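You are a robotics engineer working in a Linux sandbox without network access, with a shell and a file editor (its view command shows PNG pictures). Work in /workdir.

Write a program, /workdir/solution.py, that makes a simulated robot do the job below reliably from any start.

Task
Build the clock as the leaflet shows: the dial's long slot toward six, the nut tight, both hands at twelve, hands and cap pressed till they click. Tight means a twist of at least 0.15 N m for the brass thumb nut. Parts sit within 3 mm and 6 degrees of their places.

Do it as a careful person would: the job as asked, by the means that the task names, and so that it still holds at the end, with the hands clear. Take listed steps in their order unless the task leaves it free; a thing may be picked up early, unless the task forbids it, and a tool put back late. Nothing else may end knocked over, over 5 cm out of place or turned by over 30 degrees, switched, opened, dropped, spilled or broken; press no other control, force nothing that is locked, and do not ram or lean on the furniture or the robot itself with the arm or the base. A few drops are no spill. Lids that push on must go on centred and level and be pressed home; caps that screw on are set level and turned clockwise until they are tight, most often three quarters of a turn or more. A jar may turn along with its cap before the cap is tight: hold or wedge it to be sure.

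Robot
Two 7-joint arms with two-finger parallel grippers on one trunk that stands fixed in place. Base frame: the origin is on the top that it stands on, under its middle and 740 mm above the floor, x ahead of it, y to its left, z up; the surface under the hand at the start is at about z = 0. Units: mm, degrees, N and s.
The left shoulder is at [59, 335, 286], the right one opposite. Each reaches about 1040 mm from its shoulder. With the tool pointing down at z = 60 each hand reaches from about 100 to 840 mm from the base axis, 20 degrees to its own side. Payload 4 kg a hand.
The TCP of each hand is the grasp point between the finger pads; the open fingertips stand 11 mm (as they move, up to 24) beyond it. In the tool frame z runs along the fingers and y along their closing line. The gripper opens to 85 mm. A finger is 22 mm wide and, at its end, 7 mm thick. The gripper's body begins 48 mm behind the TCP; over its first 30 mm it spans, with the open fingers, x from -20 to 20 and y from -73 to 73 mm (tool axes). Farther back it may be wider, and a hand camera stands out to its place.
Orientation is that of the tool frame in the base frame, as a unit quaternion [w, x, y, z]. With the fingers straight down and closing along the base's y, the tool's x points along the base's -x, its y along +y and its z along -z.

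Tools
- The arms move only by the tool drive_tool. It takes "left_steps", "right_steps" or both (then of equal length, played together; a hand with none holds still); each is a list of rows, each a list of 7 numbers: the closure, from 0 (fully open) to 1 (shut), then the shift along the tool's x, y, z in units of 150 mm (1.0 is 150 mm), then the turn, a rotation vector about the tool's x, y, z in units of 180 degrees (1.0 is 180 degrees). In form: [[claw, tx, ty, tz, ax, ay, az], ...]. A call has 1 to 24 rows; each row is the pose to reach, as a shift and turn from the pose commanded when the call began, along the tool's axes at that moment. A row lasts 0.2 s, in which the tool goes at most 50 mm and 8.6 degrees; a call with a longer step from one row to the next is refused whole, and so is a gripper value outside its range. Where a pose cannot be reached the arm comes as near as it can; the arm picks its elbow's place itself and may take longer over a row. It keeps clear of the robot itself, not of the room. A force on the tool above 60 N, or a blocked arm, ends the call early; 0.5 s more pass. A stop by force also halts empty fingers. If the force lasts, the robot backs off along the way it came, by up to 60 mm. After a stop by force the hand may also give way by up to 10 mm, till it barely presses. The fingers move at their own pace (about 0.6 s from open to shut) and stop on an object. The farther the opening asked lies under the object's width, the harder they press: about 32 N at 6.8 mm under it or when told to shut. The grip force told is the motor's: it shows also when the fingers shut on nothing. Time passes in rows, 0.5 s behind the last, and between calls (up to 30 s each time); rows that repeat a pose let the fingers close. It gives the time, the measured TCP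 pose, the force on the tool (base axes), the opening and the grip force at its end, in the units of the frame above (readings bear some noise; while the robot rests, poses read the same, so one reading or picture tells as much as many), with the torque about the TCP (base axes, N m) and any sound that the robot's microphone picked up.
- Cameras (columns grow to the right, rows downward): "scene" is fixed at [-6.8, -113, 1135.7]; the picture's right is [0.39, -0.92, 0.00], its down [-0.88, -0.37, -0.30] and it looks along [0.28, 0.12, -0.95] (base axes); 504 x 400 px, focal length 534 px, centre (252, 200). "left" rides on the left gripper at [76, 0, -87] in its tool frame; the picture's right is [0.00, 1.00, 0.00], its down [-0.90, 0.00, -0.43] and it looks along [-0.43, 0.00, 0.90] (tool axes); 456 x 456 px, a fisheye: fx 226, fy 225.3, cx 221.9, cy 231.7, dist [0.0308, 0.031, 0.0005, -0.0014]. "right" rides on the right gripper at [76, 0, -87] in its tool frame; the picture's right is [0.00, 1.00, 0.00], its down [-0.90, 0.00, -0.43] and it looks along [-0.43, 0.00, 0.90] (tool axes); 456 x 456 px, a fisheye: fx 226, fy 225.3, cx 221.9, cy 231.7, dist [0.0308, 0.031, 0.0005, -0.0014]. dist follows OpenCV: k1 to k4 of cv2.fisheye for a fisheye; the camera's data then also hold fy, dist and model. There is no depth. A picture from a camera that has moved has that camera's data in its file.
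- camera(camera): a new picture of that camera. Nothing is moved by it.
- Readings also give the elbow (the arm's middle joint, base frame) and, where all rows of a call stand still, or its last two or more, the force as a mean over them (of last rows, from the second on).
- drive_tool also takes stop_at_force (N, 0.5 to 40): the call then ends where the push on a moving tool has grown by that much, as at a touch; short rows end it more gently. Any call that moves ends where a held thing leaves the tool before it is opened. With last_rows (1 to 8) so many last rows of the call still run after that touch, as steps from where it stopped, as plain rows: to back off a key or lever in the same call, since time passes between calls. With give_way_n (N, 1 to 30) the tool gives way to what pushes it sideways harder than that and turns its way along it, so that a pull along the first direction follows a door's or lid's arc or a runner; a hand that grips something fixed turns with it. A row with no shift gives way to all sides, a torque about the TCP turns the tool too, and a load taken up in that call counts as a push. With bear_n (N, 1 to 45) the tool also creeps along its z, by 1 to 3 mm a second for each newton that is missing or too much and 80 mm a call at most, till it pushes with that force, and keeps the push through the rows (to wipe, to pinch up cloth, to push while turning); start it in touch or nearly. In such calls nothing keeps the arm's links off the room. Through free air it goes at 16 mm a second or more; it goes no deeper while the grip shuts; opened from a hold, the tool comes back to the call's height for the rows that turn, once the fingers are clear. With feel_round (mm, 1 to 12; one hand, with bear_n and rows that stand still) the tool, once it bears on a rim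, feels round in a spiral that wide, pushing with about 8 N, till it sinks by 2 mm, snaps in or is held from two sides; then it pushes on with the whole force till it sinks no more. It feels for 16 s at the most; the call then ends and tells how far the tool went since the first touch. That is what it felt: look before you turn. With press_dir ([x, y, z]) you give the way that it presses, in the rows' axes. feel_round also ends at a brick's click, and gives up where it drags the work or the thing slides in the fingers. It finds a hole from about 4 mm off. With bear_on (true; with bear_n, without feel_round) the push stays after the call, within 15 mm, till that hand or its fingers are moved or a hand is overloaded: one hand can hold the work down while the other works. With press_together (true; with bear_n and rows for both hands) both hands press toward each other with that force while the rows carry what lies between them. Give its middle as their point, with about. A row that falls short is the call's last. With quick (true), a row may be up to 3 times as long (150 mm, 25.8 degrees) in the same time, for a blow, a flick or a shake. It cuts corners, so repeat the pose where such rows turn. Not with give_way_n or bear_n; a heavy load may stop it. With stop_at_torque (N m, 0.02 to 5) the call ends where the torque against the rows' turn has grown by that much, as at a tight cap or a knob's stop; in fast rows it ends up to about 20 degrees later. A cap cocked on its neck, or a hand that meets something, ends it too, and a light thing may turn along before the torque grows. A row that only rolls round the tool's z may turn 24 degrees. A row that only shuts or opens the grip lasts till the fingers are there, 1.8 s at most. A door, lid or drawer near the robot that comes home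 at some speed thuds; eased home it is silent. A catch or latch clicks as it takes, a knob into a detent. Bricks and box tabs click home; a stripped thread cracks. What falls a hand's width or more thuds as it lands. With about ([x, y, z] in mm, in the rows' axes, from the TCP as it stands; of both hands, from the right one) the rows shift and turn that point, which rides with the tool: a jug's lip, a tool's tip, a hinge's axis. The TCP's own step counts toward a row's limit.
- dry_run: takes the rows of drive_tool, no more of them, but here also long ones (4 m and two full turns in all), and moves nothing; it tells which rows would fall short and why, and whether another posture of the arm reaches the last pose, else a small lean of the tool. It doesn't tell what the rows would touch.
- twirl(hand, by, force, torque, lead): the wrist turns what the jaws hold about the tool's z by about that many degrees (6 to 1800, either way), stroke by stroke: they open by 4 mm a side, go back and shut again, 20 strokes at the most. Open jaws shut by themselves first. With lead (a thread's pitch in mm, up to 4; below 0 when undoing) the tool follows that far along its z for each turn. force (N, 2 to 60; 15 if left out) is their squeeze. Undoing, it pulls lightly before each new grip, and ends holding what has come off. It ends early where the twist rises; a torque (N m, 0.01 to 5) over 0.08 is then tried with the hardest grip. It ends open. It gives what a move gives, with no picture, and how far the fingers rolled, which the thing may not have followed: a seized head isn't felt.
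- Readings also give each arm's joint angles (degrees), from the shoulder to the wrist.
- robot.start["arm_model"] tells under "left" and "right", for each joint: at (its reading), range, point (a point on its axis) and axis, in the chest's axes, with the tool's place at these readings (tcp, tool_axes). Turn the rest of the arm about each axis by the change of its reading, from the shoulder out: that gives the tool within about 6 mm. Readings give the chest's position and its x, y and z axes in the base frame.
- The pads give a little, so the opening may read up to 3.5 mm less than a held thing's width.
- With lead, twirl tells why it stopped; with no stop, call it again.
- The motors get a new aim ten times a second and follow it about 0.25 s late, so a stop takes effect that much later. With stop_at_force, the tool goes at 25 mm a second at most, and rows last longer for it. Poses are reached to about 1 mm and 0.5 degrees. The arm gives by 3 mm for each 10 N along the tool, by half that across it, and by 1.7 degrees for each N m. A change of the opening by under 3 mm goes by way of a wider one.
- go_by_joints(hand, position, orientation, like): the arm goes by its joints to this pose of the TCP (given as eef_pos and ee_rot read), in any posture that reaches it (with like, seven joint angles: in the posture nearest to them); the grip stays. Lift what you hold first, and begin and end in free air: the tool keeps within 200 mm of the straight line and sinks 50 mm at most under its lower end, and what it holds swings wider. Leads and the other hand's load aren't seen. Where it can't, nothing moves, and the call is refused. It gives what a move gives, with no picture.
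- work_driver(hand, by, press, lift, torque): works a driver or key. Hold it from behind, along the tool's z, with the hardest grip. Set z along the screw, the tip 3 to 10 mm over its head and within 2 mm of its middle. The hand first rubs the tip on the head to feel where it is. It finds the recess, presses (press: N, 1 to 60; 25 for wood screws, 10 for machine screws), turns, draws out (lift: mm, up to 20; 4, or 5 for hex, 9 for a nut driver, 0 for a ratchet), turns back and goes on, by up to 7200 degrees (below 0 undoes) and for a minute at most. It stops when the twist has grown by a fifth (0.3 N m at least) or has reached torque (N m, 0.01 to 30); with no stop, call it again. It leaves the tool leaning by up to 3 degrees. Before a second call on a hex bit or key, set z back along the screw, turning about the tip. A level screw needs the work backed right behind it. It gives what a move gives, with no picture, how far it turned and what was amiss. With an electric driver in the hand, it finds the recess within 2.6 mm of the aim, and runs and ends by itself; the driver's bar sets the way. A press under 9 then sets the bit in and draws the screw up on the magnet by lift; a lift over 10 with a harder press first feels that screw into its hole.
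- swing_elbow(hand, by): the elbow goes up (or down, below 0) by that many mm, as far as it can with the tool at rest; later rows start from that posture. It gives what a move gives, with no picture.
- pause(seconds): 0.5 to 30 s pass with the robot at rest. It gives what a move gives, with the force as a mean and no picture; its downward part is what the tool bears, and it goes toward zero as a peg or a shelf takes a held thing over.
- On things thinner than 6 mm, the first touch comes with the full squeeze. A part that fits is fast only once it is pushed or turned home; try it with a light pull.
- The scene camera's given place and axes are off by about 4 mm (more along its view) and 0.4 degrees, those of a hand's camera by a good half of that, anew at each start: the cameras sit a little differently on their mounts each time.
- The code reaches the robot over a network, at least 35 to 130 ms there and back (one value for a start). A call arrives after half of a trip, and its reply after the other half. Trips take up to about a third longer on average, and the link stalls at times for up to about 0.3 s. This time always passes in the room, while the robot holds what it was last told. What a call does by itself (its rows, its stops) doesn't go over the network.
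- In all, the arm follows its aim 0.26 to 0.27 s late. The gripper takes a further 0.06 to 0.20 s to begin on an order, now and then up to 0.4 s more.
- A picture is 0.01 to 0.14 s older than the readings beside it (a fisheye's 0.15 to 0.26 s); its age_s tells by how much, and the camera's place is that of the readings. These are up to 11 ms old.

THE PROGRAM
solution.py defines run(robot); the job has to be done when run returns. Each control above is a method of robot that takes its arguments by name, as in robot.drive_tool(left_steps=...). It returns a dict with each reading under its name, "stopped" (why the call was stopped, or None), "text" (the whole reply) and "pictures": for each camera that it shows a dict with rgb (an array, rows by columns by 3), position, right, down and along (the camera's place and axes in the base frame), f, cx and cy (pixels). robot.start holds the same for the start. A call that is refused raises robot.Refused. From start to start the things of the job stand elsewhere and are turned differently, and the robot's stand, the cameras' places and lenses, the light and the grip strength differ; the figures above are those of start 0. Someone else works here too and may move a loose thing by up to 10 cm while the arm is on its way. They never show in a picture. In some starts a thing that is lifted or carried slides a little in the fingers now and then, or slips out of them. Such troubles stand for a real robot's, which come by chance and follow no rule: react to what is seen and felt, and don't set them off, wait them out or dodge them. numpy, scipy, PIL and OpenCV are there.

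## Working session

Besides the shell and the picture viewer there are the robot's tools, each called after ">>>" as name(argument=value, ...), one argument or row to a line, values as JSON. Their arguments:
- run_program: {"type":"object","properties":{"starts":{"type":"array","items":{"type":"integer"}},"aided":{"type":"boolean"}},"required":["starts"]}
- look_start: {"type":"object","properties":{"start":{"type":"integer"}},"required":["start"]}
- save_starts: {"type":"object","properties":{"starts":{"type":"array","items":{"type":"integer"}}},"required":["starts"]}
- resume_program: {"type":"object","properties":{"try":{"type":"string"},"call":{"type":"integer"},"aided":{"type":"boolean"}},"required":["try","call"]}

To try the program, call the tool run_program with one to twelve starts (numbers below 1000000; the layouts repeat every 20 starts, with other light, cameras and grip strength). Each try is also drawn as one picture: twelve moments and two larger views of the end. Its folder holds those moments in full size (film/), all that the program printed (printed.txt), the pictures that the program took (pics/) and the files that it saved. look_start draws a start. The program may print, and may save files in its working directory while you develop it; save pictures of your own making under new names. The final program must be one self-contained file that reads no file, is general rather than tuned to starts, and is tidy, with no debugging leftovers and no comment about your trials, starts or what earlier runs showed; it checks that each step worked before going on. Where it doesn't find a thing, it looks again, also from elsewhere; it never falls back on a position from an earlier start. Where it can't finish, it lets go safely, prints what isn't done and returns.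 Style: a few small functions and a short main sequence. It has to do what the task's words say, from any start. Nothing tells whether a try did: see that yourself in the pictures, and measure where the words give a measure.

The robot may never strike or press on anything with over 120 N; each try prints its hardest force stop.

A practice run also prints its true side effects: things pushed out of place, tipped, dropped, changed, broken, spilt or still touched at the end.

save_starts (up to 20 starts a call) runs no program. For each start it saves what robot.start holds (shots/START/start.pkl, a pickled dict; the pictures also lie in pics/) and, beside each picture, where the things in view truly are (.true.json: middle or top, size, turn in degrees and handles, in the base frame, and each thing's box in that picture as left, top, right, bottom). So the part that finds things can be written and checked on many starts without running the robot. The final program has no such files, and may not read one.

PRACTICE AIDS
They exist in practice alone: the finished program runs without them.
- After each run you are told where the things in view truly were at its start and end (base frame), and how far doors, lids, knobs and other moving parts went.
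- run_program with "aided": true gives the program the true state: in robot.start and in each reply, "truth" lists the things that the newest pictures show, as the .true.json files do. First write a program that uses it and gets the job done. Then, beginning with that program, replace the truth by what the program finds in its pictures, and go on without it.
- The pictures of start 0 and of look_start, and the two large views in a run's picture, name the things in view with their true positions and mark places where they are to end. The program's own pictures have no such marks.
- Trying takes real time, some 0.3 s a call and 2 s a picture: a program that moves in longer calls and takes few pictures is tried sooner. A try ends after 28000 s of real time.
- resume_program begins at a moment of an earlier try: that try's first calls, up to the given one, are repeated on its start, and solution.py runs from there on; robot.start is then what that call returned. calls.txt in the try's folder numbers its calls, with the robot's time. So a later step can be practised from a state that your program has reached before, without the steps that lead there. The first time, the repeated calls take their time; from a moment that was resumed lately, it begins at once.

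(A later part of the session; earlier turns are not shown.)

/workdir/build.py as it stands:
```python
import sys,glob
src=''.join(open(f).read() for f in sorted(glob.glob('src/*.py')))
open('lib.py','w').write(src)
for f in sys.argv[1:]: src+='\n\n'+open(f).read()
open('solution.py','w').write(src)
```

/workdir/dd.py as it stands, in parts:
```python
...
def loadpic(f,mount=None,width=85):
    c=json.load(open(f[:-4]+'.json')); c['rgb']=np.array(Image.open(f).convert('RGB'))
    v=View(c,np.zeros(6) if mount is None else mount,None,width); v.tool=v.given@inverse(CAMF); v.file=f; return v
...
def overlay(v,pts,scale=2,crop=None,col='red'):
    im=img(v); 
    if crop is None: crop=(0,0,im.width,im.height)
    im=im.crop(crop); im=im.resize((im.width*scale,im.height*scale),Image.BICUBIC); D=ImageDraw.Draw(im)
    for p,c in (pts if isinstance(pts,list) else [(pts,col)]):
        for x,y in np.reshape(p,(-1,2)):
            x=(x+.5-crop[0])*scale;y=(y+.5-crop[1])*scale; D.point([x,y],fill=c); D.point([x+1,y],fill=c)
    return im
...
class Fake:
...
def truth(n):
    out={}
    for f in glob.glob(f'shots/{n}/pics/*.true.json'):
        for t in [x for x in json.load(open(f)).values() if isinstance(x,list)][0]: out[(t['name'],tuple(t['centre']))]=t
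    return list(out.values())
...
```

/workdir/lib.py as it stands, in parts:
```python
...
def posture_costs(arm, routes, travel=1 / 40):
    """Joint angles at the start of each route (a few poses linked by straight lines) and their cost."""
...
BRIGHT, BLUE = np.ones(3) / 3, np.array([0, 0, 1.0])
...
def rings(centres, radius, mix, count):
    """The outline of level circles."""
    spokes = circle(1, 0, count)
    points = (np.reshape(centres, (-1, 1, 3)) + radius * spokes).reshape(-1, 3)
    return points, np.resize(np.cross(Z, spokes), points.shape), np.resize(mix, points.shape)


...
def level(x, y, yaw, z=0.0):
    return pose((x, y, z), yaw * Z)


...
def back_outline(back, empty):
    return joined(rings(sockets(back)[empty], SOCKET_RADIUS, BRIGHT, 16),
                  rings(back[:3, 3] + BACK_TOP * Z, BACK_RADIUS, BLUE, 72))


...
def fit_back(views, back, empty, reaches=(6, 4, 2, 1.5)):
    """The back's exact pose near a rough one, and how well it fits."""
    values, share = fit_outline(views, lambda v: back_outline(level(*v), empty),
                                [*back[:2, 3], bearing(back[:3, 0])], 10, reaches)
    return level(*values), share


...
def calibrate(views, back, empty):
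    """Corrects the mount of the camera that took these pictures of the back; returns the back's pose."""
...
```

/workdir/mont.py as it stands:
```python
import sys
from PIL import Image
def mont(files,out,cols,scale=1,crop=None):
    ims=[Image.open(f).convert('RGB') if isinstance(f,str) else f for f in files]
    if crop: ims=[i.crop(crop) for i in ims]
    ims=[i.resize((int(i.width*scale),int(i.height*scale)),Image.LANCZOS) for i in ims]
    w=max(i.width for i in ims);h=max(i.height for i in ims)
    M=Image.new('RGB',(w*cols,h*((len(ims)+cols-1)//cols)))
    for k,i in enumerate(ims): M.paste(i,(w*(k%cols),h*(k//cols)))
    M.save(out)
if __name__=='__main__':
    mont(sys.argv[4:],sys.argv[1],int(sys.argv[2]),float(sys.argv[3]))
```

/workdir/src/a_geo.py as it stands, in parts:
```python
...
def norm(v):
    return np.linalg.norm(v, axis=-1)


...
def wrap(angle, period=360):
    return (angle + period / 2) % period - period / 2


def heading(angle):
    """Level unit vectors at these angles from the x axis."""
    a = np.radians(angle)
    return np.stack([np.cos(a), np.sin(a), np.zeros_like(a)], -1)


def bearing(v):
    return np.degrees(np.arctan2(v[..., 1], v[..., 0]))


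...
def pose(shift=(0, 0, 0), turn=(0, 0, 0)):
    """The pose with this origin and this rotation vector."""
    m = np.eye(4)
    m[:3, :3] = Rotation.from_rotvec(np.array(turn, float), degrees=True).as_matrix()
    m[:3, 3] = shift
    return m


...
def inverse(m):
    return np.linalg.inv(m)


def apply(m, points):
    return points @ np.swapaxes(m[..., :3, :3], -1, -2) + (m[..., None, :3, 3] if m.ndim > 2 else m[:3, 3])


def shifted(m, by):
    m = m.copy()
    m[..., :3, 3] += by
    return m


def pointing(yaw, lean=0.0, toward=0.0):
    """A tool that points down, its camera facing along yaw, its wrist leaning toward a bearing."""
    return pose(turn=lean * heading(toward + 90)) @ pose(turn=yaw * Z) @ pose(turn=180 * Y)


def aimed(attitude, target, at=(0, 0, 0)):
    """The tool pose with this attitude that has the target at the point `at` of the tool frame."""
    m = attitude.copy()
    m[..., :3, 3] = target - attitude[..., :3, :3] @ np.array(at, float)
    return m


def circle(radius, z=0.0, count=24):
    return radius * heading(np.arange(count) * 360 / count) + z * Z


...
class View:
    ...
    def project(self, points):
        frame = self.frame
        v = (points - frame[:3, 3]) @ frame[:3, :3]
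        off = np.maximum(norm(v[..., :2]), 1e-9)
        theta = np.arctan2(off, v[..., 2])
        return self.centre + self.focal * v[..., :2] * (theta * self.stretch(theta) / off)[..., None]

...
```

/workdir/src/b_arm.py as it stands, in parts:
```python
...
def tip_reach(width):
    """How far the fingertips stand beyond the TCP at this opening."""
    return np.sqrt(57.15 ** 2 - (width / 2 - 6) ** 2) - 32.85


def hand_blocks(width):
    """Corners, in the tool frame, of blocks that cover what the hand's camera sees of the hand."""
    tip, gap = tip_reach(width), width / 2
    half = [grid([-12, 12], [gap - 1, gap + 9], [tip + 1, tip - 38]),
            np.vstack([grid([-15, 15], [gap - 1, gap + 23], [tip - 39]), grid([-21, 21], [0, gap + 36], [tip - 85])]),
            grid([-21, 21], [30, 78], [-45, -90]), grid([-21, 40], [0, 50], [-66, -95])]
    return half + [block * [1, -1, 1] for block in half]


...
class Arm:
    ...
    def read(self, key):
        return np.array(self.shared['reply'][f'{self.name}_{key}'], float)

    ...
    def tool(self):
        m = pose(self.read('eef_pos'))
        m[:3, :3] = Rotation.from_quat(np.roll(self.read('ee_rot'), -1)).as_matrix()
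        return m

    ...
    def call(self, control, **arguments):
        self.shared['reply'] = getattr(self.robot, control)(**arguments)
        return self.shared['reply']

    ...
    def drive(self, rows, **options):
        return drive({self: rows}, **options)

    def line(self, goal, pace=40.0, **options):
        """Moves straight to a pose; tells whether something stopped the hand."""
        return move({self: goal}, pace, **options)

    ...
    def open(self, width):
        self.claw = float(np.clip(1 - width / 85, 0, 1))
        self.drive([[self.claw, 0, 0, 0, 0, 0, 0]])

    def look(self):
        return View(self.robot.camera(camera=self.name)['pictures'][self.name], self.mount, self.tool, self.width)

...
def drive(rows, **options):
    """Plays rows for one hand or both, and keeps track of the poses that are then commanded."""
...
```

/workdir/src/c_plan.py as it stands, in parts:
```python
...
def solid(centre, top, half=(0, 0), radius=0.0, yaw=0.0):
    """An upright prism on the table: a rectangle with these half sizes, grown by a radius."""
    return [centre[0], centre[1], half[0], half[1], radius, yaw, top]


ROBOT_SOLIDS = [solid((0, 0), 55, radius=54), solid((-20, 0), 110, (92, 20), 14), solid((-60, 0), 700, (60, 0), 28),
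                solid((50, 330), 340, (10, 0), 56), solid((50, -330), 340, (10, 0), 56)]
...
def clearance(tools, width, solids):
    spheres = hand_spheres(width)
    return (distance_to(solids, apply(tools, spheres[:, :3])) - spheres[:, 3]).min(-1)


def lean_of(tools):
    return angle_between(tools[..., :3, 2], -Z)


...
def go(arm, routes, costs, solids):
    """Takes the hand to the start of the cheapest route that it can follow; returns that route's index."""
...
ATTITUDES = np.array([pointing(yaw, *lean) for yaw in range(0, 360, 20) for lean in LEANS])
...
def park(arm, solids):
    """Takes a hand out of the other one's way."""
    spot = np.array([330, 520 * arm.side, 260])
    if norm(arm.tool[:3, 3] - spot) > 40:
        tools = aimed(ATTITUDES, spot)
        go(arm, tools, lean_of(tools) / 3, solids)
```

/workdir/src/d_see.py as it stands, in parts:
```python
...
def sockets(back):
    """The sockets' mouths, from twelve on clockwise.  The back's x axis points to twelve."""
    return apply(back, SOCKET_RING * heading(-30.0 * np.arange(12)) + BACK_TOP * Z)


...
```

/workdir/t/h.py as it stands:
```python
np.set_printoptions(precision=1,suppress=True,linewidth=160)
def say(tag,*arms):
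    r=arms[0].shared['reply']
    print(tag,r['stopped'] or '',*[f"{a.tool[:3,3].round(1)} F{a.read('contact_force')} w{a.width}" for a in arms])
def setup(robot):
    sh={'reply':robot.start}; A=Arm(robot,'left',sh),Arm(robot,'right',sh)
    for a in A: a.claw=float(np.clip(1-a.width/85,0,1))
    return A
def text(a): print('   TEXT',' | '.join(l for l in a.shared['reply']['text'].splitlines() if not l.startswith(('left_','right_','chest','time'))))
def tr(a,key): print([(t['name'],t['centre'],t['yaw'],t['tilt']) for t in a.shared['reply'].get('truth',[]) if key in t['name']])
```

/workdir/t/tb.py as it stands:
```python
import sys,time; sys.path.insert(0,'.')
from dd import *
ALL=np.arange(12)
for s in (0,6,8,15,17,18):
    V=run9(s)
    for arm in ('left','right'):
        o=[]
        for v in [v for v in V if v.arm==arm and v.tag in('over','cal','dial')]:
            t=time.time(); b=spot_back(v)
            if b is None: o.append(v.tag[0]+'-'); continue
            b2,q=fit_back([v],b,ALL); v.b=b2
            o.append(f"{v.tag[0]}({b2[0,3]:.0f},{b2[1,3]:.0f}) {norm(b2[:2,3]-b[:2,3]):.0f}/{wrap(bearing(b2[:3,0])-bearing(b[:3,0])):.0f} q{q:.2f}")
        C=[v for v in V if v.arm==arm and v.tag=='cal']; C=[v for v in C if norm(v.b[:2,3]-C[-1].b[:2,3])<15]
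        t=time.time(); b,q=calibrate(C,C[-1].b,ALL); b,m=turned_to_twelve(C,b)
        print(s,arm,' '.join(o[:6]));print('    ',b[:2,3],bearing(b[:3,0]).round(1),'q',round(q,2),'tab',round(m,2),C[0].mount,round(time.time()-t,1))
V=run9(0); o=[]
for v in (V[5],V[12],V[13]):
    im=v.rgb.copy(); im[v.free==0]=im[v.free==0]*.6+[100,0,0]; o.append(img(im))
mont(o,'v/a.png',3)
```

View /workdir/v/a.png

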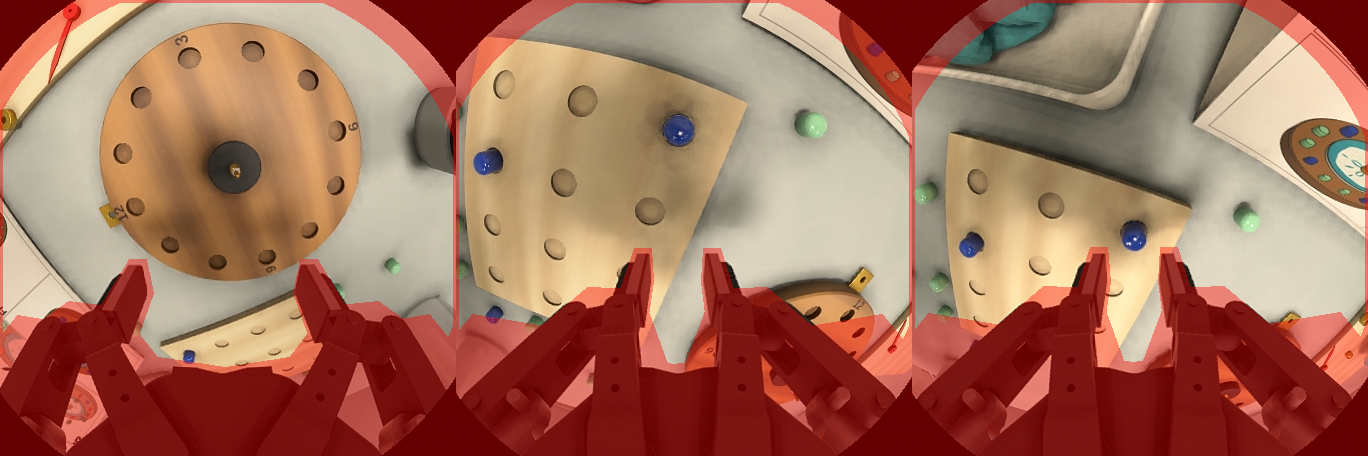

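```bash
cd /workdir && sed -i 's/\[gap - 1, gap + 9\]/[gap - 1, gap + 11]/' src/b_arm.py && python3 - <<'EOF'
s=open('src/b_arm.py').read()
s=s.replace('''    def look(self):''','''    def roll(self, by, rise=0.0):
        """Turns the tool about its own axis, after drawing it back along that axis."""
        if rise:
            self.line(self.aim @ pose(-rise * Z))
        count = int(abs(by) // 23) + 1
        self.drive([[self.claw, 0, 0, 0, 0, 0, by * k / count / 180] for k in range(1, count + 1)])

    def look(self):''')
open('src/b_arm.py','w').write(s)
open('src/c_plan.py','a').write('''

def look_around(arm, target, solids):
    """Six pictures from above a point, between which the wrist turns through nearly a full circle."""
    tools = aimed(ATTITUDES, target, (0, 0, 125))
    go(arm, tools, np.where(clearance(tools, arm.width, solids) > 12, lean_of(tools) / 3, np.inf), solids)
    views = []
    way = 1 if arm.read('joint angles')[6] < 0 else -1
    for k, joint in enumerate(way * np.linspace(-150, 150, 6)):
        arm.roll((joint - arm.read('joint angles')[6]) * arm.side, -30 * (k == 3))
        views.append(arm.look())
    return views
''')
EOF
tail -3 runs/016_start0/calls.txt
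cat > t/e6.py <<'EOF'
import pickle
def run(robot):
    L,R=A=setup(robot); ALL=np.arange(12)
    b=np.array([256.3,-69.4,22]); back=level(256.3,-69.4,-12)
    S=ROBOT_SOLIDS+[solid(b,40,radius=127),solid(b,70,radius=20),solid((1020,0),75,(500,2000))]
    R.line(shifted(R.aim,60*Z)); R.open(85)
    for a,o in ((R,L),(L,R)):
        park(o,S)
        V=look_around(a,b,S); back,q=calibrate(V,back,ALL); print(a.name,back[:2,3].round(2).tolist(),bearing(back[:3,0]),q,a.mount.round(2).tolist())
        print('  single',[(fit_back([v],back,ALL)[0][:2,3]-back[:2,3]).round(2).tolist() for v in V])
    pickle.dump((L.mount,R.mount),open('mounts.pkl','wb'))
    g=aimed(pointing(0),b+np.array([60,0,80])); go(L,[g],0,S)
    def probe(tag):
        v=L.look(); e=fit_back([v],back,ALL,(2,1.5))[0][:2,3]-back[:2,3]
        print(tag,'cmd',(L.aim-g)[:2,3].round(2).tolist(),'read',(L.tool-g)[:2,3].round(2).tolist(),'true',((L.tool-g)[:2,3]-e).round(2).tolist())
    probe('0')
    for st in [(.3,0)]*4+[(-.3,0)]*4+[(0,.3)]*4+[(0,-.3)]*4:
        L.line(shifted(L.aim,[*st,0])); probe('s')
    for k in range(4):
        L.call('pause',seconds=.5); probe('p')
    for k in range(5):
        L.line(shifted(g,15*Z)); L.line(g,8); probe('re')
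EOF
python3 build.py t/h.py t/e6.py
```

```text
62 287.6 s twirl
63 288.6 s pause
64 288.7 s camera
```

>>> resume_program(
  try="016_start0",
  call=63,
)

```text
start 0: the program ran to its end; ended at 364 s after 90 calls; force stops 0; side effects: none; picture: runs/017_start0/film.png
truly, at the start (base frame, mm): oak clock back middle [266.0, -74.0, 33.0], turned -98.0 degrees; orange glass bead middle [374.0, 392.0, 10.0], turned -69.0 degrees; green glass bead middle [417.0, 334.0, 10.0], turned 152.0 degrees; green glass bead middle [120.0, 146.0, 10.0], turned 112.0 degrees; blue glass bead middle [445.0, 139.0, 19.0], turned -90.0 degrees; green glass bead middle [209.0, 229.0, 10.0], turned 162.0 degrees; green glass bead middle [486.0, 57.0, 10.0], turned 160.0 degrees; blue glass bead middle [387.0, 271.0, 19.0], turned -90.0 degrees; green glass bead middle [208.0, 138.0, 10.0], turned 48.0 degrees; green glass bead middle [307.0, 329.0, 10.0], turned -13.0 degrees; blue glass bead middle [193.0, 288.0, 10.0], turned 42.0 degrees; green glass bead middle [247.0, 332.0, 10.0], turned 88.0 degrees; green glass bead middle [288.0, 391.0, 10.0], turned 4.0 degrees; sand dollar dial middle [413.0, -395.0, 38.0], turned -90.0 degrees; brass thumb nut middle [429.0, -253.0, 17.0], turned 113.0 degrees; short hour hand middle [363.0, -539.0, 3.0], turned 39.0 degrees
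truly, at the end (base frame, mm): oak clock back middle [269.0, -72.0, 33.0], turned -102.0 degrees; orange glass bead middle [374.0, 392.0, 10.0], turned -69.0 degrees; green glass bead middle [417.0, 334.0, 10.0], turned 152.0 degrees; green glass bead middle [120.0, 146.0, 10.0], turned 112.0 degrees; blue glass bead middle [445.0, 139.0, 19.0], turned -90.0 degrees; green glass bead middle [209.0, 229.0, 10.0], turned 162.0 degrees; green glass bead middle [486.0, 57.0, 10.0], turned 160.0 degrees; blue glass bead middle [387.0, 271.0, 19.0], turned -90.0 degrees; green glass bead middle [208.0, 138.0, 10.0], turned 48.0 degrees; green glass bead middle [307.0, 329.0, 10.0], turned -13.0 degrees; blue glass bead middle [193.0, 288.0, 10.0], turned 42.0 degrees; green glass bead middle [247.0, 332.0, 10.0], turned 88.0 degrees; green glass bead middle [288.0, 391.0, 10.0], turned 4.0 degrees; sand dollar dial middle [256.0, -69.0, 36.0], turned -92.0 degrees; brass thumb nut middle [256.0, -69.0, 42.0], turned 97.0 degrees; short hour hand middle [363.0, -539.0, 3.0], turned 39.0 degrees
right [255.44, -69.57] -11.993996503122988 0.8824315297261189 [1.32, 1.56, 2.49, -0.34, -0.02, 0.01]
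  single [[-0.26, -0.1], [-0.2, 0.19], [0.12, 0.39], [0.44, -0.9], [-0.02, 0.17], [0.4, -0.23]]
left [256.38, -69.64] -11.88995289161105 0.9341032608695652 [-0.79, -0.75, 1.04, -0.33, 0.59, 0.03]
  single [[-0.19, -0.12], [-0.08, -0.34], [-0.58, -0.04], [0.04, 0.46], [0.28, 0.06], [0.46, 0.12]]
0 cmd [0.0, 0.0] read [-0.1, 0.3] true [0.07, 0.82]
s cmd [0.3, 0.0] read [-0.1, 0.2] true [-0.23, 0.53]
s cmd [0.6, 0.0] read [-0.1, 0.2] true [-0.22, 0.53]
s cmd [0.9, 0.0] read [1.6, -0.3] true [1.44, -0.16]
s cmd [1.2, 0.0] read [1.4, -0.2] true [1.09, -0.11]
s cmd [0.9, 0.0] read [1.2, 0.2] true [0.87, 1.09]
s cmd [0.6, 0.0] read [1.1, -0.1] true [0.91, 0.29]
s cmd [0.3, 0.0] read [0.1, -0.2] true [-0.32, 0.03]
s cmd [0.0, 0.0] read [0.2, -0.2] true [-0.14, 0.03]
s cmd [0.0, 0.3] read [-0.2, 0.8] true [-0.86, 0.74]
s cmd [0.0, 0.6] read [-0.2, 0.7] true [-0.63, 0.67]
s cmd [0.0, 0.9] read [-0.2, 0.7] true [-0.64, 0.63]
s cmd [0.0, 1.2] read [-0.2, 0.7] true [-0.63, 0.67]
s cmd [0.0, 0.9] read [-0.2, 0.7] true [-0.61, 0.66]
s cmd [0.0, 0.6] read [-0.2, 0.7] true [-0.61, 0.66]
s cmd [0.0, 0.3] read [-0.2, 0.7] true [-0.62, 0.67]
s cmd [0.0, 0.0] read [-0.2, 0.7] true [-0.64, 0.64]
p cmd [0.0, 0.0] read [-0.2, 0.7] true [-0.62, 0.66]
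p cmd [0.0, 0.0] read [-0.2, 0.7] true [-0.63, 0.66]
p cmd [0.0, 0.0] read [-0.2, 0.7] true [-0.62, 0.67]
p cmd [0.0, 0.0] read [-0.2, 0.7] true [-0.63, 0.66]
re cmd [0.0, 0.0] read [-0.1, 0.7] true [-0.36, 0.84]
re cmd [0.0, 0.0] read [-0.5, 0.3] true [-0.48, 0.38]
re cmd [0.0, 0.0] read [-1.0, 0.4] true [-1.16, 0.48]
re cmd [0.0, 0.0] read [-0.3, 0.3] true [-0.37, 0.19]
re cmd [0.0, 0.0] read [-0.1, 0.0] true [-0.22, 0.07]
```

```bash
cd /workdir && cp runs/017_start0/mounts.pkl data/mounts0.pkl
cat >> t/h.py <<'EOF'
def mounts0(L,R):
    L.mount[:]=[-0.79, -0.75, 1.04, -0.33, 0.59, 0.03]; R.mount[:]=[1.32, 1.56, 2.49, -0.34, -0.02, 0.01]
EOF
cat > t/e7.py <<'EOF'
def run(robot):
    L,R=A=setup(robot); mounts0(L,R); empty=list(range(12))
    back=level(256.4,-69.6,-12); b=back[:3,3]
    S=ROBOT_SOLIDS+[solid(b,40,radius=127),solid(b,70,radius=20),solid((1020,0),75,(500,2000))]
    beads=[(374,392,0),(193,288,0),(387,271,9),(445,139,9),(417,334,0),(209,229,0),(208,138,0)]
    offs=[(0,0),(1,0),(0,1.5),(2,0),(-3,0),(0,-3),(4,0)]
    for p,off,k in zip(beads,offs,(0,3,6,9,1,2,4)):
        L.open(30); g=aimed(pointing(0),np.array(p)+8*Z,(0,0,tip_reach(18)))
        go(L,[[shifted(g,50*Z),g]],0,S); L.line(g,15); L.open(0); w=L.width
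        L.line(shifted(g,60*Z),20)
        def over(z): return aimed(pointing(wrap(-12-30*k,180)),sockets(back)[k]+z*Z,(0,0,tip_reach(18)))
        go(L,[[over(40),over(0)]],0,S); L.line(over(14),15)
        v=L.look(); back,q=fit_back([v],back,empty); empty.remove(k)
        h=over(14)@pose((*off,0)); L.line(h); e=(inverse(over(14))@L.tool)[:2,3]
        L.line(shifted(h,-22*Z),1.5,stop_at_force=5)
        t=L.tool; print(k,'w',w,'q',round(q,2),'off',e,'tip z',round(t[2,3]-tip_reach(18),1),'lat',(inverse(over(14))@t)[:2,3],L.read('contact_force'),'sound' in L.shared['reply']['text'])
        if k==0: text(L)
        L.open(26); L.line(shifted(L.aim,45*Z),20)
        print('   ',[(t['centre'],t['tilt']) for t in L.shared['reply']['truth'] if 'bead' in t['name'] and norm(np.array(t['centre'][:2])-sockets(back)[k,:2])<30],sockets(back)[k])
    L.look()
EOF
python3 build.py t/h.py t/e7.py
```

```text
(no output)
```

>>> resume_program(
  try="017_start0",
  call=153,
  aided=true,
)

```text
start 0: the program crashed; ended at 389 s after 17 calls; force stops 0; side effects: none; picture: runs/018_start0/film.png
truly, at the start (base frame, mm): oak clock back middle [266.0, -74.0, 33.0], turned -98.0 degrees; orange glass bead middle [374.0, 392.0, 10.0], turned -69.0 degrees; green glass bead middle [417.0, 334.0, 10.0], turned 152.0 degrees; green glass bead middle [120.0, 146.0, 10.0], turned 112.0 degrees; blue glass bead middle [445.0, 139.0, 19.0], turned -90.0 degrees; green glass bead middle [209.0, 229.0, 10.0], turned 162.0 degrees; green glass bead middle [486.0, 57.0, 10.0], turned 160.0 degrees; blue glass bead middle [387.0, 271.0, 19.0], turned -90.0 degrees; green glass bead middle [208.0, 138.0, 10.0], turned 48.0 degrees; green glass bead middle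 [307.0, 329.0, 10.0], turned -13.0 degrees; blue glass bead middle [193.0, 288.0, 10.0], turned 42.0 degrees; green glass bead middle [247.0, 332.0, 10.0], turned 88.0 degrees; green glass bead middle [288.0, 391.0, 10.0], turned 4.0 degrees; sand dollar dial middle [413.0, -395.0, 38.0], turned -90.0 degrees; brass thumb nut middle [429.0, -253.0, 17.0], turned 113.0 degrees; short hour hand middle [363.0, -539.0, 3.0], turned 39.0 degrees
truly, at the end (base frame, mm): oak clock back middle [269.0, -72.0, 33.0], turned -102.0 degrees; orange glass bead middle [352.0, -91.0, 27.0], turned -81.0 degrees; green glass bead middle [417.0, 334.0, 10.0], turned 152.0 degrees; green glass bead middle [120.0, 146.0, 10.0], turned 112.0 degrees; blue glass bead middle [445.0, 139.0, 19.0], turned -90.0 degrees; green glass bead middle [209.0, 229.0, 10.0], turned 162.0 degrees; green glass bead middle [486.0, 57.0, 10.0], turned 160.0 degrees; blue glass bead middle [387.0, 271.0, 19.0], turned -90.0 degrees; green glass bead middle [208.0, 138.0, 10.0], turned 48.0 degrees; green glass bead middle [307.0, 329.0, 10.0], turned -13.0 degrees; blue glass bead middle [193.0, 288.0, 10.0], turned 42.0 degrees; green glass bead middle [247.0, 332.0, 10.0], turned 88.0 degrees; green glass bead middle [288.0, 391.0, 10.0], turned 4.0 degrees; sand dollar dial middle [256.0, -69.0, 36.0], turned -92.0 degrees; brass thumb nut middle [256.0, -69.0, 42.0], turned 97.0 degrees; short hour hand middle [363.0, -539.0, 3.0], turned 39.0 degrees
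0 w 17.2 q 0.89 off [ 0.2 -0.1] tip z 28.5 lat [0.8 0. ] [-0.1 -0.1  0.8] False
   TEXT left joints allow a turn about the tool's z of: [270.0, -120.0] | stopped in row 8 (left hand): the force on the tool changed by as much as was asked; the commanded pose now lies on the row's line, as far along as the tool got
    [([352.0, -91.0, 27.0], 22)] [354.4 -90.6  22. ]
Traceback (most recent call last):
  File "solution.py", line 634, in run
    go(L,[[shifted(g,50*Z),g]],0,S); L.line(g,15); L.open(0); w=L.width
    ~~^^^^^^^^^^^^^^^^^^^^^^^^^^^^^
  File "solution.py", line 431, in go
    raise Trouble(f'the {arm.name} hand cannot get there')
<run_path>.Trouble: the left hand cannot get there
```

```bash
cd /workdir; ls runs/018_start0/pics runs/018_start0/film; python3 -c "
from dd import *
m=np.array([-0.79, -0.75, 1.04, -0.33, 0.59, 0.03])
v=loadpic(sorted(glob.glob('runs/018_start0/pics/*left.png'))[-1],m,17.2)
back,q=fit_back([v],level(256.4,-69.6,-12),np.arange(12)); print(back[:2,3],bearing(back[:3,0]),q,v.tool[:3,3])
t=tip_reach(18)
P=apply(v.tool,np.vstack([circle(9,t+8,60),circle(9,t-5,60),circle(3,t-11,20)]))
a=overlay(v,[(v.project(back_outline(back,np.arange(12))[0]),'red')],2)
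b=overlay(v,[(v.project(P),'cyan'),(v.project(rings(sockets(back),9.45,BRIGHT,60)[0]),'red')],9,(172,190,272,290))
mont([a,b],'v/a.png',2)
"
```

```text
runs/018_start0/film:
00_288s.png
01_304s.png
02_304s.png
03_320s.png
04_320s.png
05_338s.png
06_338s.png
07_356s.png
08_356s.png
09_375s.png
10_375s.png
11_389s.png

runs/018_start0/pics:
184_left.json
184_left.png
197_left.json
197_left.png
[256.54 -70.04] -11.869697577642325 0.8993288590604027 [354.65 -91.39  60.96]
```

View /workdir/v/a.png

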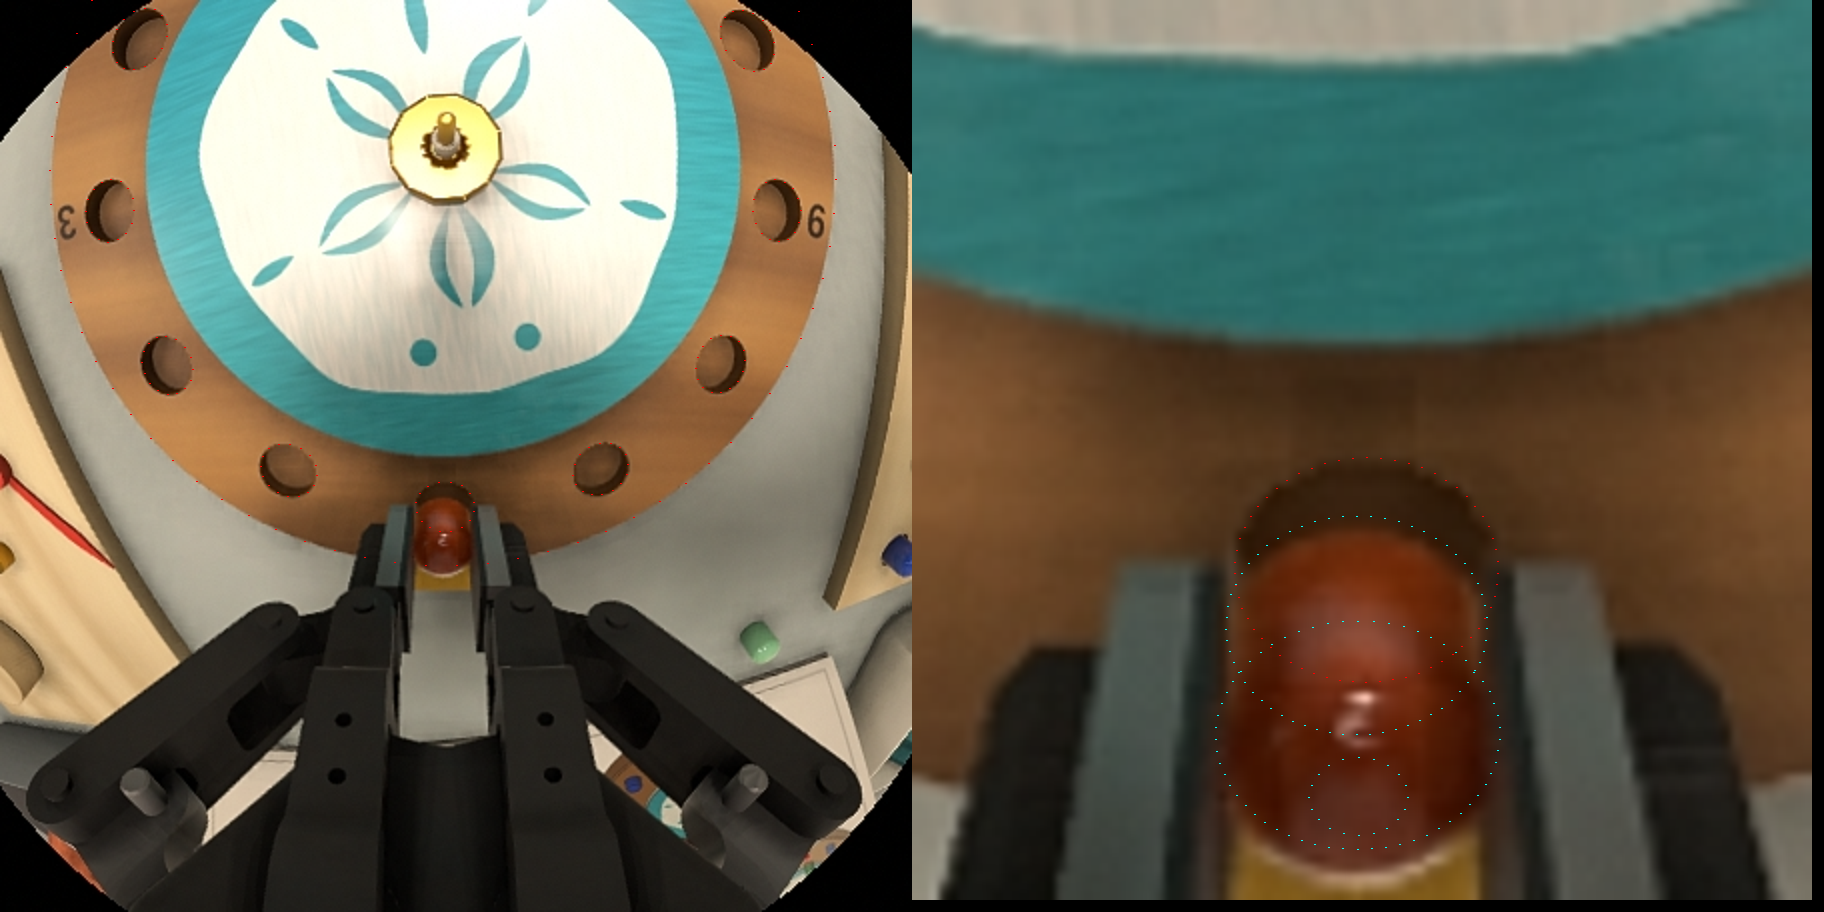

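```bash
cd /workdir && python3 - <<'EOF'
s=open('t/e7.py').read()
s=s.replace("beads=[(374,392,0),(193,288,0),(387,271,9),(445,139,9),(417,334,0),(209,229,0),(208,138,0)]","beads=[(374,392,0),(387,271,9),(445,139,9),(417,334,0),(307,329,0),(486,57,0),(288,391,0)]")
s=s.replace("offs=[(0,0),(1,0),(0,1.5),(2,0),(-3,0),(0,-3),(4,0)]","offs=[(0,0),(1.2,0),(0,1.5),(-1.5,0),(1.5,0),(0,-2),(2.5,0)]")
s=s.replace("        L.line(shifted(h,-22*Z),1.5,stop_at_force=5)\n","""        if k in(0,3,6,9):
            L.line(shifted(h,-8*Z),4)
            for j in range(5):
                L.line(shifted(L.aim,-2*Z),1); print('     ',(inverse(over(14))@L.tool)[:3,3],L.read('contact_force'))
                if L.read('contact_force')[2]>12: break
        else:
            L.line(shifted(h,-6*Z),4); L.drive([[1,0,0,0,0,0,0]]*3,bear_n=8,feel_round=3); text(L)
""").replace("        if k==0: text(L)\n","")
open('t/e7.py','w').write(s)
EOF
python3 build.py t/h.py t/e7.py
```

```text
(no output)
```

>>> resume_program(
  try="017_start0",
  call=153,
  aided=true,
)

```text
start 0: the program crashed; ended at 404 s after 34 calls; force stops 0; side effects: clock bead6 is still touched; picture: runs/019_start0/film.png
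truly, at the start (base frame, mm): oak clock back middle [266.0, -74.0, 33.0], turned -98.0 degrees; orange glass bead middle [374.0, 392.0, 10.0], turned -69.0 degrees; green glass bead middle [417.0, 334.0, 10.0], turned 152.0 degrees; green glass bead middle [120.0, 146.0, 10.0], turned 112.0 degrees; blue glass bead middle [445.0, 139.0, 19.0], turned -90.0 degrees; green glass bead middle [209.0, 229.0, 10.0], turned 162.0 degrees; green glass bead middle [486.0, 57.0, 10.0], turned 160.0 degrees; blue glass bead middle [387.0, 271.0, 19.0], turned -90.0 degrees; green glass bead middle [208.0, 138.0, 10.0], turned 48.0 degrees; green glass bead middle [307.0, 329.0, 10.0], turned -13.0 degrees; blue glass bead middle [193.0, 288.0, 10.0], turned 42.0 degrees; green glass bead middle [247.0, 332.0, 10.0], turned 88.0 degrees; green glass bead middle [288.0, 391.0, 10.0], turned 4.0 degrees; sand dollar dial middle [413.0, -395.0, 38.0], turned -90.0 degrees; brass thumb nut middle [429.0, -253.0, 17.0], turned 113.0 degrees; short hour hand middle [363.0, -539.0, 3.0], turned 39.0 degrees
truly, at the end (base frame, mm): oak clock back middle [269.0, -72.0, 33.0], turned -102.0 degrees; orange glass bead middle [355.0, -90.0, 25.0], turned -81.0 degrees; green glass bead middle [120.0, 146.0, 10.0], turned 112.0 degrees; blue glass bead middle [445.0, 139.0, 19.0], turned -90.0 degrees; green glass bead middle [209.0, 229.0, 10.0], turned 162.0 degrees; green glass bead middle [486.0, 57.0, 10.0], turned 160.0 degrees; blue glass bead middle [387.0, 270.0, 93.0], turned -90.0 degrees; green glass bead middle [208.0, 138.0, 10.0], turned 48.0 degrees; green glass bead middle [307.0, 329.0, 10.0], turned -13.0 degrees; blue glass bead middle [193.0, 288.0, 10.0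], turned 42.0 degrees; green glass bead middle [247.0, 332.0, 10.0], turned 88.0 degrees; green glass bead middle [288.0, 391.0, 10.0], turned 4.0 degrees; sand dollar dial middle [256.0, -69.0, 36.0], turned -92.0 degrees; brass thumb nut middle [256.0, -69.0, 42.0], turned 97.0 degrees; short hour hand middle [363.0, -539.0, 3.0], turned 39.0 degrees; long minute hand middle [329.0, -266.0, 15.0], turned -56.0 degrees
      [ 0.3  0.1 10.2] [-0.3 -0.6  0.3]
      [ 0.6  0.2 12.2] [-2.1 -0.1  1. ]
      [ 0.5  0.3 12.6] [-1.4 -0.2  2.8]
      [ 0.4  0.1 12.7] [-3.2  2.7  5.8]
      [ 0.4 -0.1 12.8] [-2.8  3.  10.6]
0 w 17.2 q 0.82 off [-0.8  0. ] tip z 23.2 lat [ 0.4 -0.1] [-2.8  3.  10.6] False
    [([355.0, -90.0, 25.0], 0)] [354.5 -90.5  22. ]
Traceback (most recent call last):
  File "solution.py", line 637, in run
    go(L,[[over(40),over(0)]],0,S); L.line(over(14),15)
    ~~^^^^^^^^^^^^^^^^^^^^^^^^^^^^
  File "solution.py", line 431, in go
    raise Trouble(f'the {arm.name} hand cannot get there')
<run_path>.Trouble: the left hand cannot get there
```

```bash
cd /workdir && python3 - <<'EOF'
s=open('t/e7.py').read()
s=s.replace("def over(z): return aimed(pointing(wrap(-12-30*k,180)),","def over(z,f=None): return aimed(pointing(-12-30*k+180*(flip if f is None else f)),")
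s=s.replace("go(L,[[over(40),over(0)]],0,S)","flip=go(L,[[over(40,f),over(0,f)] for f in (0,1)],0,S)")
s=s.replace("beads=[(374,392,0),","empty.remove(0); beads=[").replace("offs=[(0,0),","offs=[").replace("(0,3,6,9,1,2,4)","(3,6,9,1,2,4)")
open('t/e7.py','w').write(s)
EOF
python3 build.py t/h.py t/e7.py; tail -14 runs/019_start0/calls.txt
```

```text
169 386.9 s drive_tool
170 388.1 s drive_tool
171 389.1 s drive_tool
172 390.1 s drive_tool
173 391.5 s drive_tool
174 392.7 s drive_tool
175 393.8 s drive_tool
176 394.7 s drive_tool
177 398.0 s go_by_joints
178 398.8 s drive_tool
179 400.1 s drive_tool
180 401.4 s drive_tool
181 402.8 s drive_tool
182 403.6 s drive_tool
```

>>> resume_program(
  try="019_start0",
  call=176,
  aided=true,
)

```text
start 0: the program crashed; ended at 472 s after 63 calls; force stops 0; side effects: none; picture: runs/020_start0/film.png
truly, at the start (base frame, mm): oak clock back middle [266.0, -74.0, 33.0], turned -98.0 degrees; orange glass bead middle [374.0, 392.0, 10.0], turned -69.0 degrees; green glass bead middle [417.0, 334.0, 10.0], turned 152.0 degrees; green glass bead middle [120.0, 146.0, 10.0], turned 112.0 degrees; blue glass bead middle [445.0, 139.0, 19.0], turned -90.0 degrees; green glass bead middle [209.0, 229.0, 10.0], turned 162.0 degrees; green glass bead middle [486.0, 57.0, 10.0], turned 160.0 degrees; blue glass bead middle [387.0, 271.0, 19.0], turned -90.0 degrees; green glass bead middle [208.0, 138.0, 10.0], turned 48.0 degrees; green glass bead middle [307.0, 329.0, 10.0], turned -13.0 degrees; blue glass bead middle [193.0, 288.0, 10.0], turned 42.0 degrees; green glass bead middle [247.0, 332.0, 10.0], turned 88.0 degrees; green glass bead middle [288.0, 391.0, 10.0], turned 4.0 degrees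; sand dollar dial middle [413.0, -395.0, 38.0], turned -90.0 degrees; brass thumb nut middle [429.0, -253.0, 17.0], turned 113.0 degrees; short hour hand middle [363.0, -539.0, 3.0], turned 39.0 degrees
truly, at the end (base frame, mm): oak clock back middle [268.0, -72.0, 33.0], turned -102.0 degrees; orange glass bead middle [355.0, -90.0, 25.0], turned -81.0 degrees; green glass bead middle [277.0, 28.0, 25.0], turned 53.0 degrees; green glass bead middle [120.0, 146.0, 10.0], turned 112.0 degrees; blue glass bead middle [158.0, -47.0, 25.0], turned -102.0 degrees; green glass bead middle [209.0, 229.0, 10.0], turned 162.0 degrees; green glass bead middle [486.0, 57.0, 10.0], turned 160.0 degrees; blue glass bead middle [236.0, -166.0, 25.0], turned 168.0 degrees; green glass bead middle [208.0, 138.0, 10.0], turned 48.0 degrees; green glass bead middle [307.0, 329.0, 10.0], turned -13.0 degrees; blue glass bead middle [193.0, 288.0, 10.0], turned 42.0 degrees; green glass bead middle [247.0, 332.0, 10.0], turned 88.0 degrees; green glass bead middle [288.0, 391.0, 10.0], turned 4.0 degrees; sand dollar dial middle [256.0, -69.0, 36.0], turned -93.0 degrees; brass thumb nut middle [256.0, -69.0, 42.0], turned 97.0 degrees; short hour hand middle [363.0, -539.0, 3.0], turned 39.0 degrees
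      [0.8 0.  9.6] [ 0.5 -2.  -0.9]
      [ 1.  -0.5 11.3] [ 0.2 -2.5  1.3]
      [ 0.8  0.  13.1] [-1.  -2.2  1.9]
      [ 0.7  0.  13.2] [-1.9  0.3  6.2]
      [ 0.7  0.3 13.2] [-1.8  1.3  9.8]
3 w 17.9 q 0.71 off [0.9 0.7] tip z 22.8 lat [0.7 0.3] [-1.8  1.3  9.8] False
    [([236.0, -166.0, 25.0], 0)] [ 235.9 -167.2   22. ]
      [-0.3  0.7  9.5] [ 0.  -1.2  0.2]
      [-0.1  1.3 10.7] [ 1.2 -1.8  1.7]
      [ 0.2  1.4 13.6] [ 2.  -2.8  0.1]
      [ 0.2  1.5 13.6] [ 1.6 -2.1  4.9]
      [ 0.1  1.3 13.7] [0.4 0.6 9.9]
6 w 18.0 q 0.77 off [0.6 1.6] tip z 22.3 lat [0.1 1.3] [0.4 0.6 9.9] False
    [([158.0, -47.0, 25.0], 0)] [158.1 -48.5  22. ]
      [-1.   0.2  9.6] [-0.3 -0.3  0.1]
      [-1.1 -0.4 11.9] [ 0.5  1.2 -0.9]
      [-1.1 -0.  12.7] [0.3 2.3 4.9]
      [-1.1 -0.  12.8] [-1.   2.6  7.3]
      [-1.1  0.1 12.8] [-0.7  3.5 12.5]
9 w 17.8 q 0.68 off [-1.7 -0.1] tip z 23.2 lat [-1.1  0.1] [-0.7  3.5 12.5] False
    [([277.0, 28.0, 25.0], 0)] [277.4  28.9  22. ]
Traceback (most recent call last):
  File "solution.py", line 634, in run
    go(L,[[shifted(g,50*Z),g]],0,S); L.line(g,15); L.open(0); w=L.width
    ~~^^^^^^^^^^^^^^^^^^^^^^^^^^^^^
  File "solution.py", line 431, in go
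    raise Trouble(f'the {arm.name} hand cannot get there')
<run_path>.Trouble: the left hand cannot get there
```

```bash
cd /workdir
python3 -c "
from dd import *
for s in range(20):
  for t in truth(s):
    if 'minute' in t['name'] or 'cap' in t['name']: print(s,t)
" | head -4; tail -2 runs/020_start0/calls.txt
cat > t/e8.py <<'EOF'
def press(R,n,limit,step=1):
    for j in range(n):
        R.line(shifted(R.aim,-step*Z),1); t=R.tool; r=R.shared['reply']
        print('    foot',round(t[2,3]-tip_reach(16)-1,1),t[:2,3],R.read('contact_force'),{k:v for k,v in r.items() if 'sound' in k or 'hear' in k},r['stopped'] or '')
        if R.read('contact_force')[2]>limit: break
    text(R)
def run(robot):
    L,R=A=setup(robot); mounts0(L,R); empty=[1,2,4,5,7,8,10,11]
    back=level(255.4,-69.6,-12); b=back[:3,3]
    S=ROBOT_SOLIDS+[solid(b,40,radius=127),solid(b,70,radius=20),solid((1020,0),75,(500,2000))]
    park(L,S)
    hub=np.array([363,-539,0])-21*heading(129)
    R.open(32); G=[aimed(pointing(129+180*f),hub+1*Z,(0,0,tip_reach(16))) for f in (0,1)]
    f=go(R,[[shifted(g,50*Z),g] for g in G],[5,0],S); g=G[f]; R.look(); R.line(g,15); R.open(0); say('grip',R); print(f)
    R.line(shifted(g,70*Z),20); R.look()
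    def over(z): return aimed(pointing(-12+180*f),back[:3,3]+(z+1)*Z,(0,0,tip_reach(16)))
    go(R,[[over(90),over(50)]],0,S); R.line(over(71),15)
    back,q=fit_back([R.look()],back,empty); print(back[:2,3],bearing(back[:3,0]),q)
    R.line(over(71)); tr(R,'hour'); say('over',R)
    R.line(over(58),2,stop_at_force=4); say('d',R)
    press(R,18,25); R.look(); R.call('pause',seconds=.5); tr(R,'hour'); print([t for t in R.shared['reply']['truth'] if 'minute' in t['name'] or 'cap' in t['name']])
EOF
python3 build.py t/h.py t/e8.py
```

```text
238 470.8 s drive_tool
239 472.1 s drive_tool
```

>>> resume_program(
  try="020_start0",
  call=238,
  aided=true,
)

```text
start 0: the program crashed; ended at 494 s after 16 calls; force stops 0; side effects: clock hour is still touched; picture: runs/021_start0/film.png
truly, at the start (base frame, mm): oak clock back middle [266.0, -74.0, 33.0], turned -98.0 degrees; orange glass bead middle [374.0, 392.0, 10.0], turned -69.0 degrees; green glass bead middle [417.0, 334.0, 10.0], turned 152.0 degrees; green glass bead middle [120.0, 146.0, 10.0], turned 112.0 degrees; blue glass bead middle [445.0, 139.0, 19.0], turned -90.0 degrees; green glass bead middle [209.0, 229.0, 10.0], turned 162.0 degrees; green glass bead middle [486.0, 57.0, 10.0], turned 160.0 degrees; blue glass bead middle [387.0, 271.0, 19.0], turned -90.0 degrees; green glass bead middle [208.0, 138.0, 10.0], turned 48.0 degrees; green glass bead middle [307.0, 329.0, 10.0], turned -13.0 degrees; blue glass bead middle [193.0, 288.0, 10.0], turned 42.0 degrees; green glass bead middle [247.0, 332.0, 10.0], turned 88.0 degrees; green glass bead middle [288.0, 391.0, 10.0], turned 4.0 degrees; sand dollar dial middle [413.0, -395.0, 38.0], turned -90.0 degrees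; brass thumb nut middle [429.0, -253.0, 17.0], turned 113.0 degrees; short hour hand middle [363.0, -539.0, 3.0], turned 39.0 degrees
truly, at the end (base frame, mm): oak clock back middle [269.0, -71.0, 33.0], turned -102.0 degrees; orange glass bead middle [355.0, -90.0, 25.0], turned -81.0 degrees; green glass bead middle [277.0, 29.0, 25.0], turned 49.0 degrees; green glass bead middle [120.0, 146.0, 10.0], turned 112.0 degrees; blue glass bead middle [158.0, -47.0, 25.0], turned -119.0 degrees; green glass bead middle [209.0, 229.0, 10.0], turned 162.0 degrees; green glass bead middle [486.0, 57.0, 10.0], turned 160.0 degrees; blue glass bead middle [236.0, -166.0, 25.0], turned 168.0 degrees; green glass bead middle [208.0, 138.0, 10.0], turned 48.0 degrees; green glass bead middle [307.0, 329.0, 10.0], turned -13.0 degrees; blue glass bead middle [193.0, 288.0, 10.0], turned 42.0 degrees; green glass bead middle [247.0, 332.0, 10.0], turned 88.0 degrees; green glass bead middle [288.0, 391.0, 10.0], turned 4.0 degrees; sand dollar dial middle [256.0, -69.0, 36.0], turned -93.0 degrees; brass thumb nut middle [256.0, -69.0, 42.0], turned 97.0 degrees; short hour hand middle [361.0, -539.0, 94.0], turned 40.0 degrees
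grip  [ 376.4 -555.3   25.1] F[0.3 0.1 0.7] w15.8
1
Traceback (most recent call last):
  File "solution.py", line 642, in run
    go(R,[[over(90),over(50)]],0,S); R.line(over(71),15)
    ~~^^^^^^^^^^^^^^^^^^^^^^^^^^^^^
  File "solution.py", line 431, in go
    raise Trouble(f'the {arm.name} hand cannot get there')
<run_path>.Trouble: the right hand cannot get there
```

```bash
cd /workdir && cat > t/k2.py <<'EOF'
import sys; sys.path.insert(0,'.')
from dd import *
F=Fake(0)
np.set_printoptions(precision=1,linewidth=200)
for p in ((256,-70),(351,-30),(351,-230),(235,-167),(232,-107),(158,-48),(193,288),(307,329)):
  for a in (F.L,F.R):
    routes=np.array([[aimed(pointing(y),np.array([*p,z])) for z in (115,60)] for y in range(0,360,20)])
    j,c=posture_costs(a,routes,0); k=c.argmin(1)
    print(p,a.name[0],c.min(1), j[0,k[0]].round())
EOF
python3 t/k2.py; tail -5 runs/021_start0/calls.txt
```

```text
(256, -70) l [0.  0.  0.  0.  0.  0.  0.  0.  0.  0.  0.  0.  0.  0.  0.6 0.8 0.3 0. ] [ 64.  32.  -0. 103.   0.  46. 116.]
(256, -70) r [0.  0.  0.3 0.6 0.3 0.  0.  0.  0.  0.  0.  0.  0.  0.  0.  0.  0.  0. ] [ 53.  20.  -0. 125.   0.  35. 127.]
(351, -30) l [0.  0.  0.  0.  0.  0.  0.  0.  0.  0.  0.  0.  0.  0.  0.3 0.6 0.6 0.3] [ 51.  33.  -0.  99.   0.  47. 129.]
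(351, -30) r [0.  0.3 0.6 0.6 0.  0.  0.  0.  0.  0.  0.  0.  0.  0.  0.  0.  0.  0. ] [ 46.  29.  -0. 108.   0.  43. 134.]
(351, -230) l [0.  0.  0.  0.  0.  0.  0.  0.  0.  0.  0.  0.  0.  0.  0.9 0.9 0.6 0. ] [ 63.  53.   0.  58.   0.  69. 117.]
(351, -230) r [0.4 0.7 0.4 0.1 0.1 0.1 0.1 0.1 0.1 0.1 0.1 0.1 0.1 0.1 0.1 0.1 0.1 0.1] [ -7.  21. -33. 128.  20.  36. 140.]
(235, -167) l [0.  0.  0.  0.  0.  0.  0.  0.  0.  0.  0.  0.  0.  0.3 0.9 0.7 0.3 0. ] [ 71.  40.   0.  85.   0.  54. 109.]
(235, -167) r [inf inf inf inf inf inf inf inf inf inf inf inf inf inf inf inf inf inf] [ -13.   60. -105.  139.   59.   77.   54.]
(232, -107) l [0.  0.  0.  0.  0.  0.  0.  0.  0.  0.  0.  0.  0.  0.3 0.6 0.6 0.3 0. ] [ 68.  34.   0.  98.   0.  48. 112.]
(232, -107) r [1.9 1.9 2.2 2.2 1.9 1.9 1.9 1.9 1.9 1.9 1.9 1.9 1.9 1.9 1.9 1.9 1.9 1.9] [ 52.  16.  -0. 132.   0.  32. 128.]
(158, -48) l [0.  0.  0.  0.  0.  0.  0.  0.  0.  0.  0.  0.  0.  0.3 0.6 0.3 0.  0. ] [ 75.  26.   0. 113.   0.  41. 105.]
(158, -48) r [0.7 0.7 0.7 1.  1.  0.8 0.7 0.7 0.7 0.7 0.7 0.7 0.7 0.7 0.7 0.7 0.7 0.7] [ 71.  17.   0. 129.   0.  33. 109.]
(193, 288) l [inf inf inf inf inf inf inf inf inf inf inf inf inf inf inf inf inf inf] [  79.   51.  118.  154.  -48.   66. -104.]
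(193, 288) r [0.  0.  0.  0.8 0.9 0.6 0.  0.  0.  0.  0.  0.  0.  0.  0.  0.  0.  0. ] [ 78.  54.  -0.  57.   0.  69. 102.]
(307, 329) l [inf inf inf inf inf inf inf inf inf inf inf inf inf inf inf inf inf inf] [ 56.  60. 104. 138. -60.  77. -98.]
(307, 329) r [4.1 4.1 4.1 4.4 4.4 4.1 4.1 4.1 4.1 4.1 4.1 4.1 4.1 4.1 4.1 4.1 4.1 4.1] [ 69.  68.  -0.  25.   0.  87. 111.]
245 490.3 s drive_tool
246 491.5 s drive_tool
247 492.9 s drive_tool
248 492.9 s camera
249 493.8 s drive_tool
```

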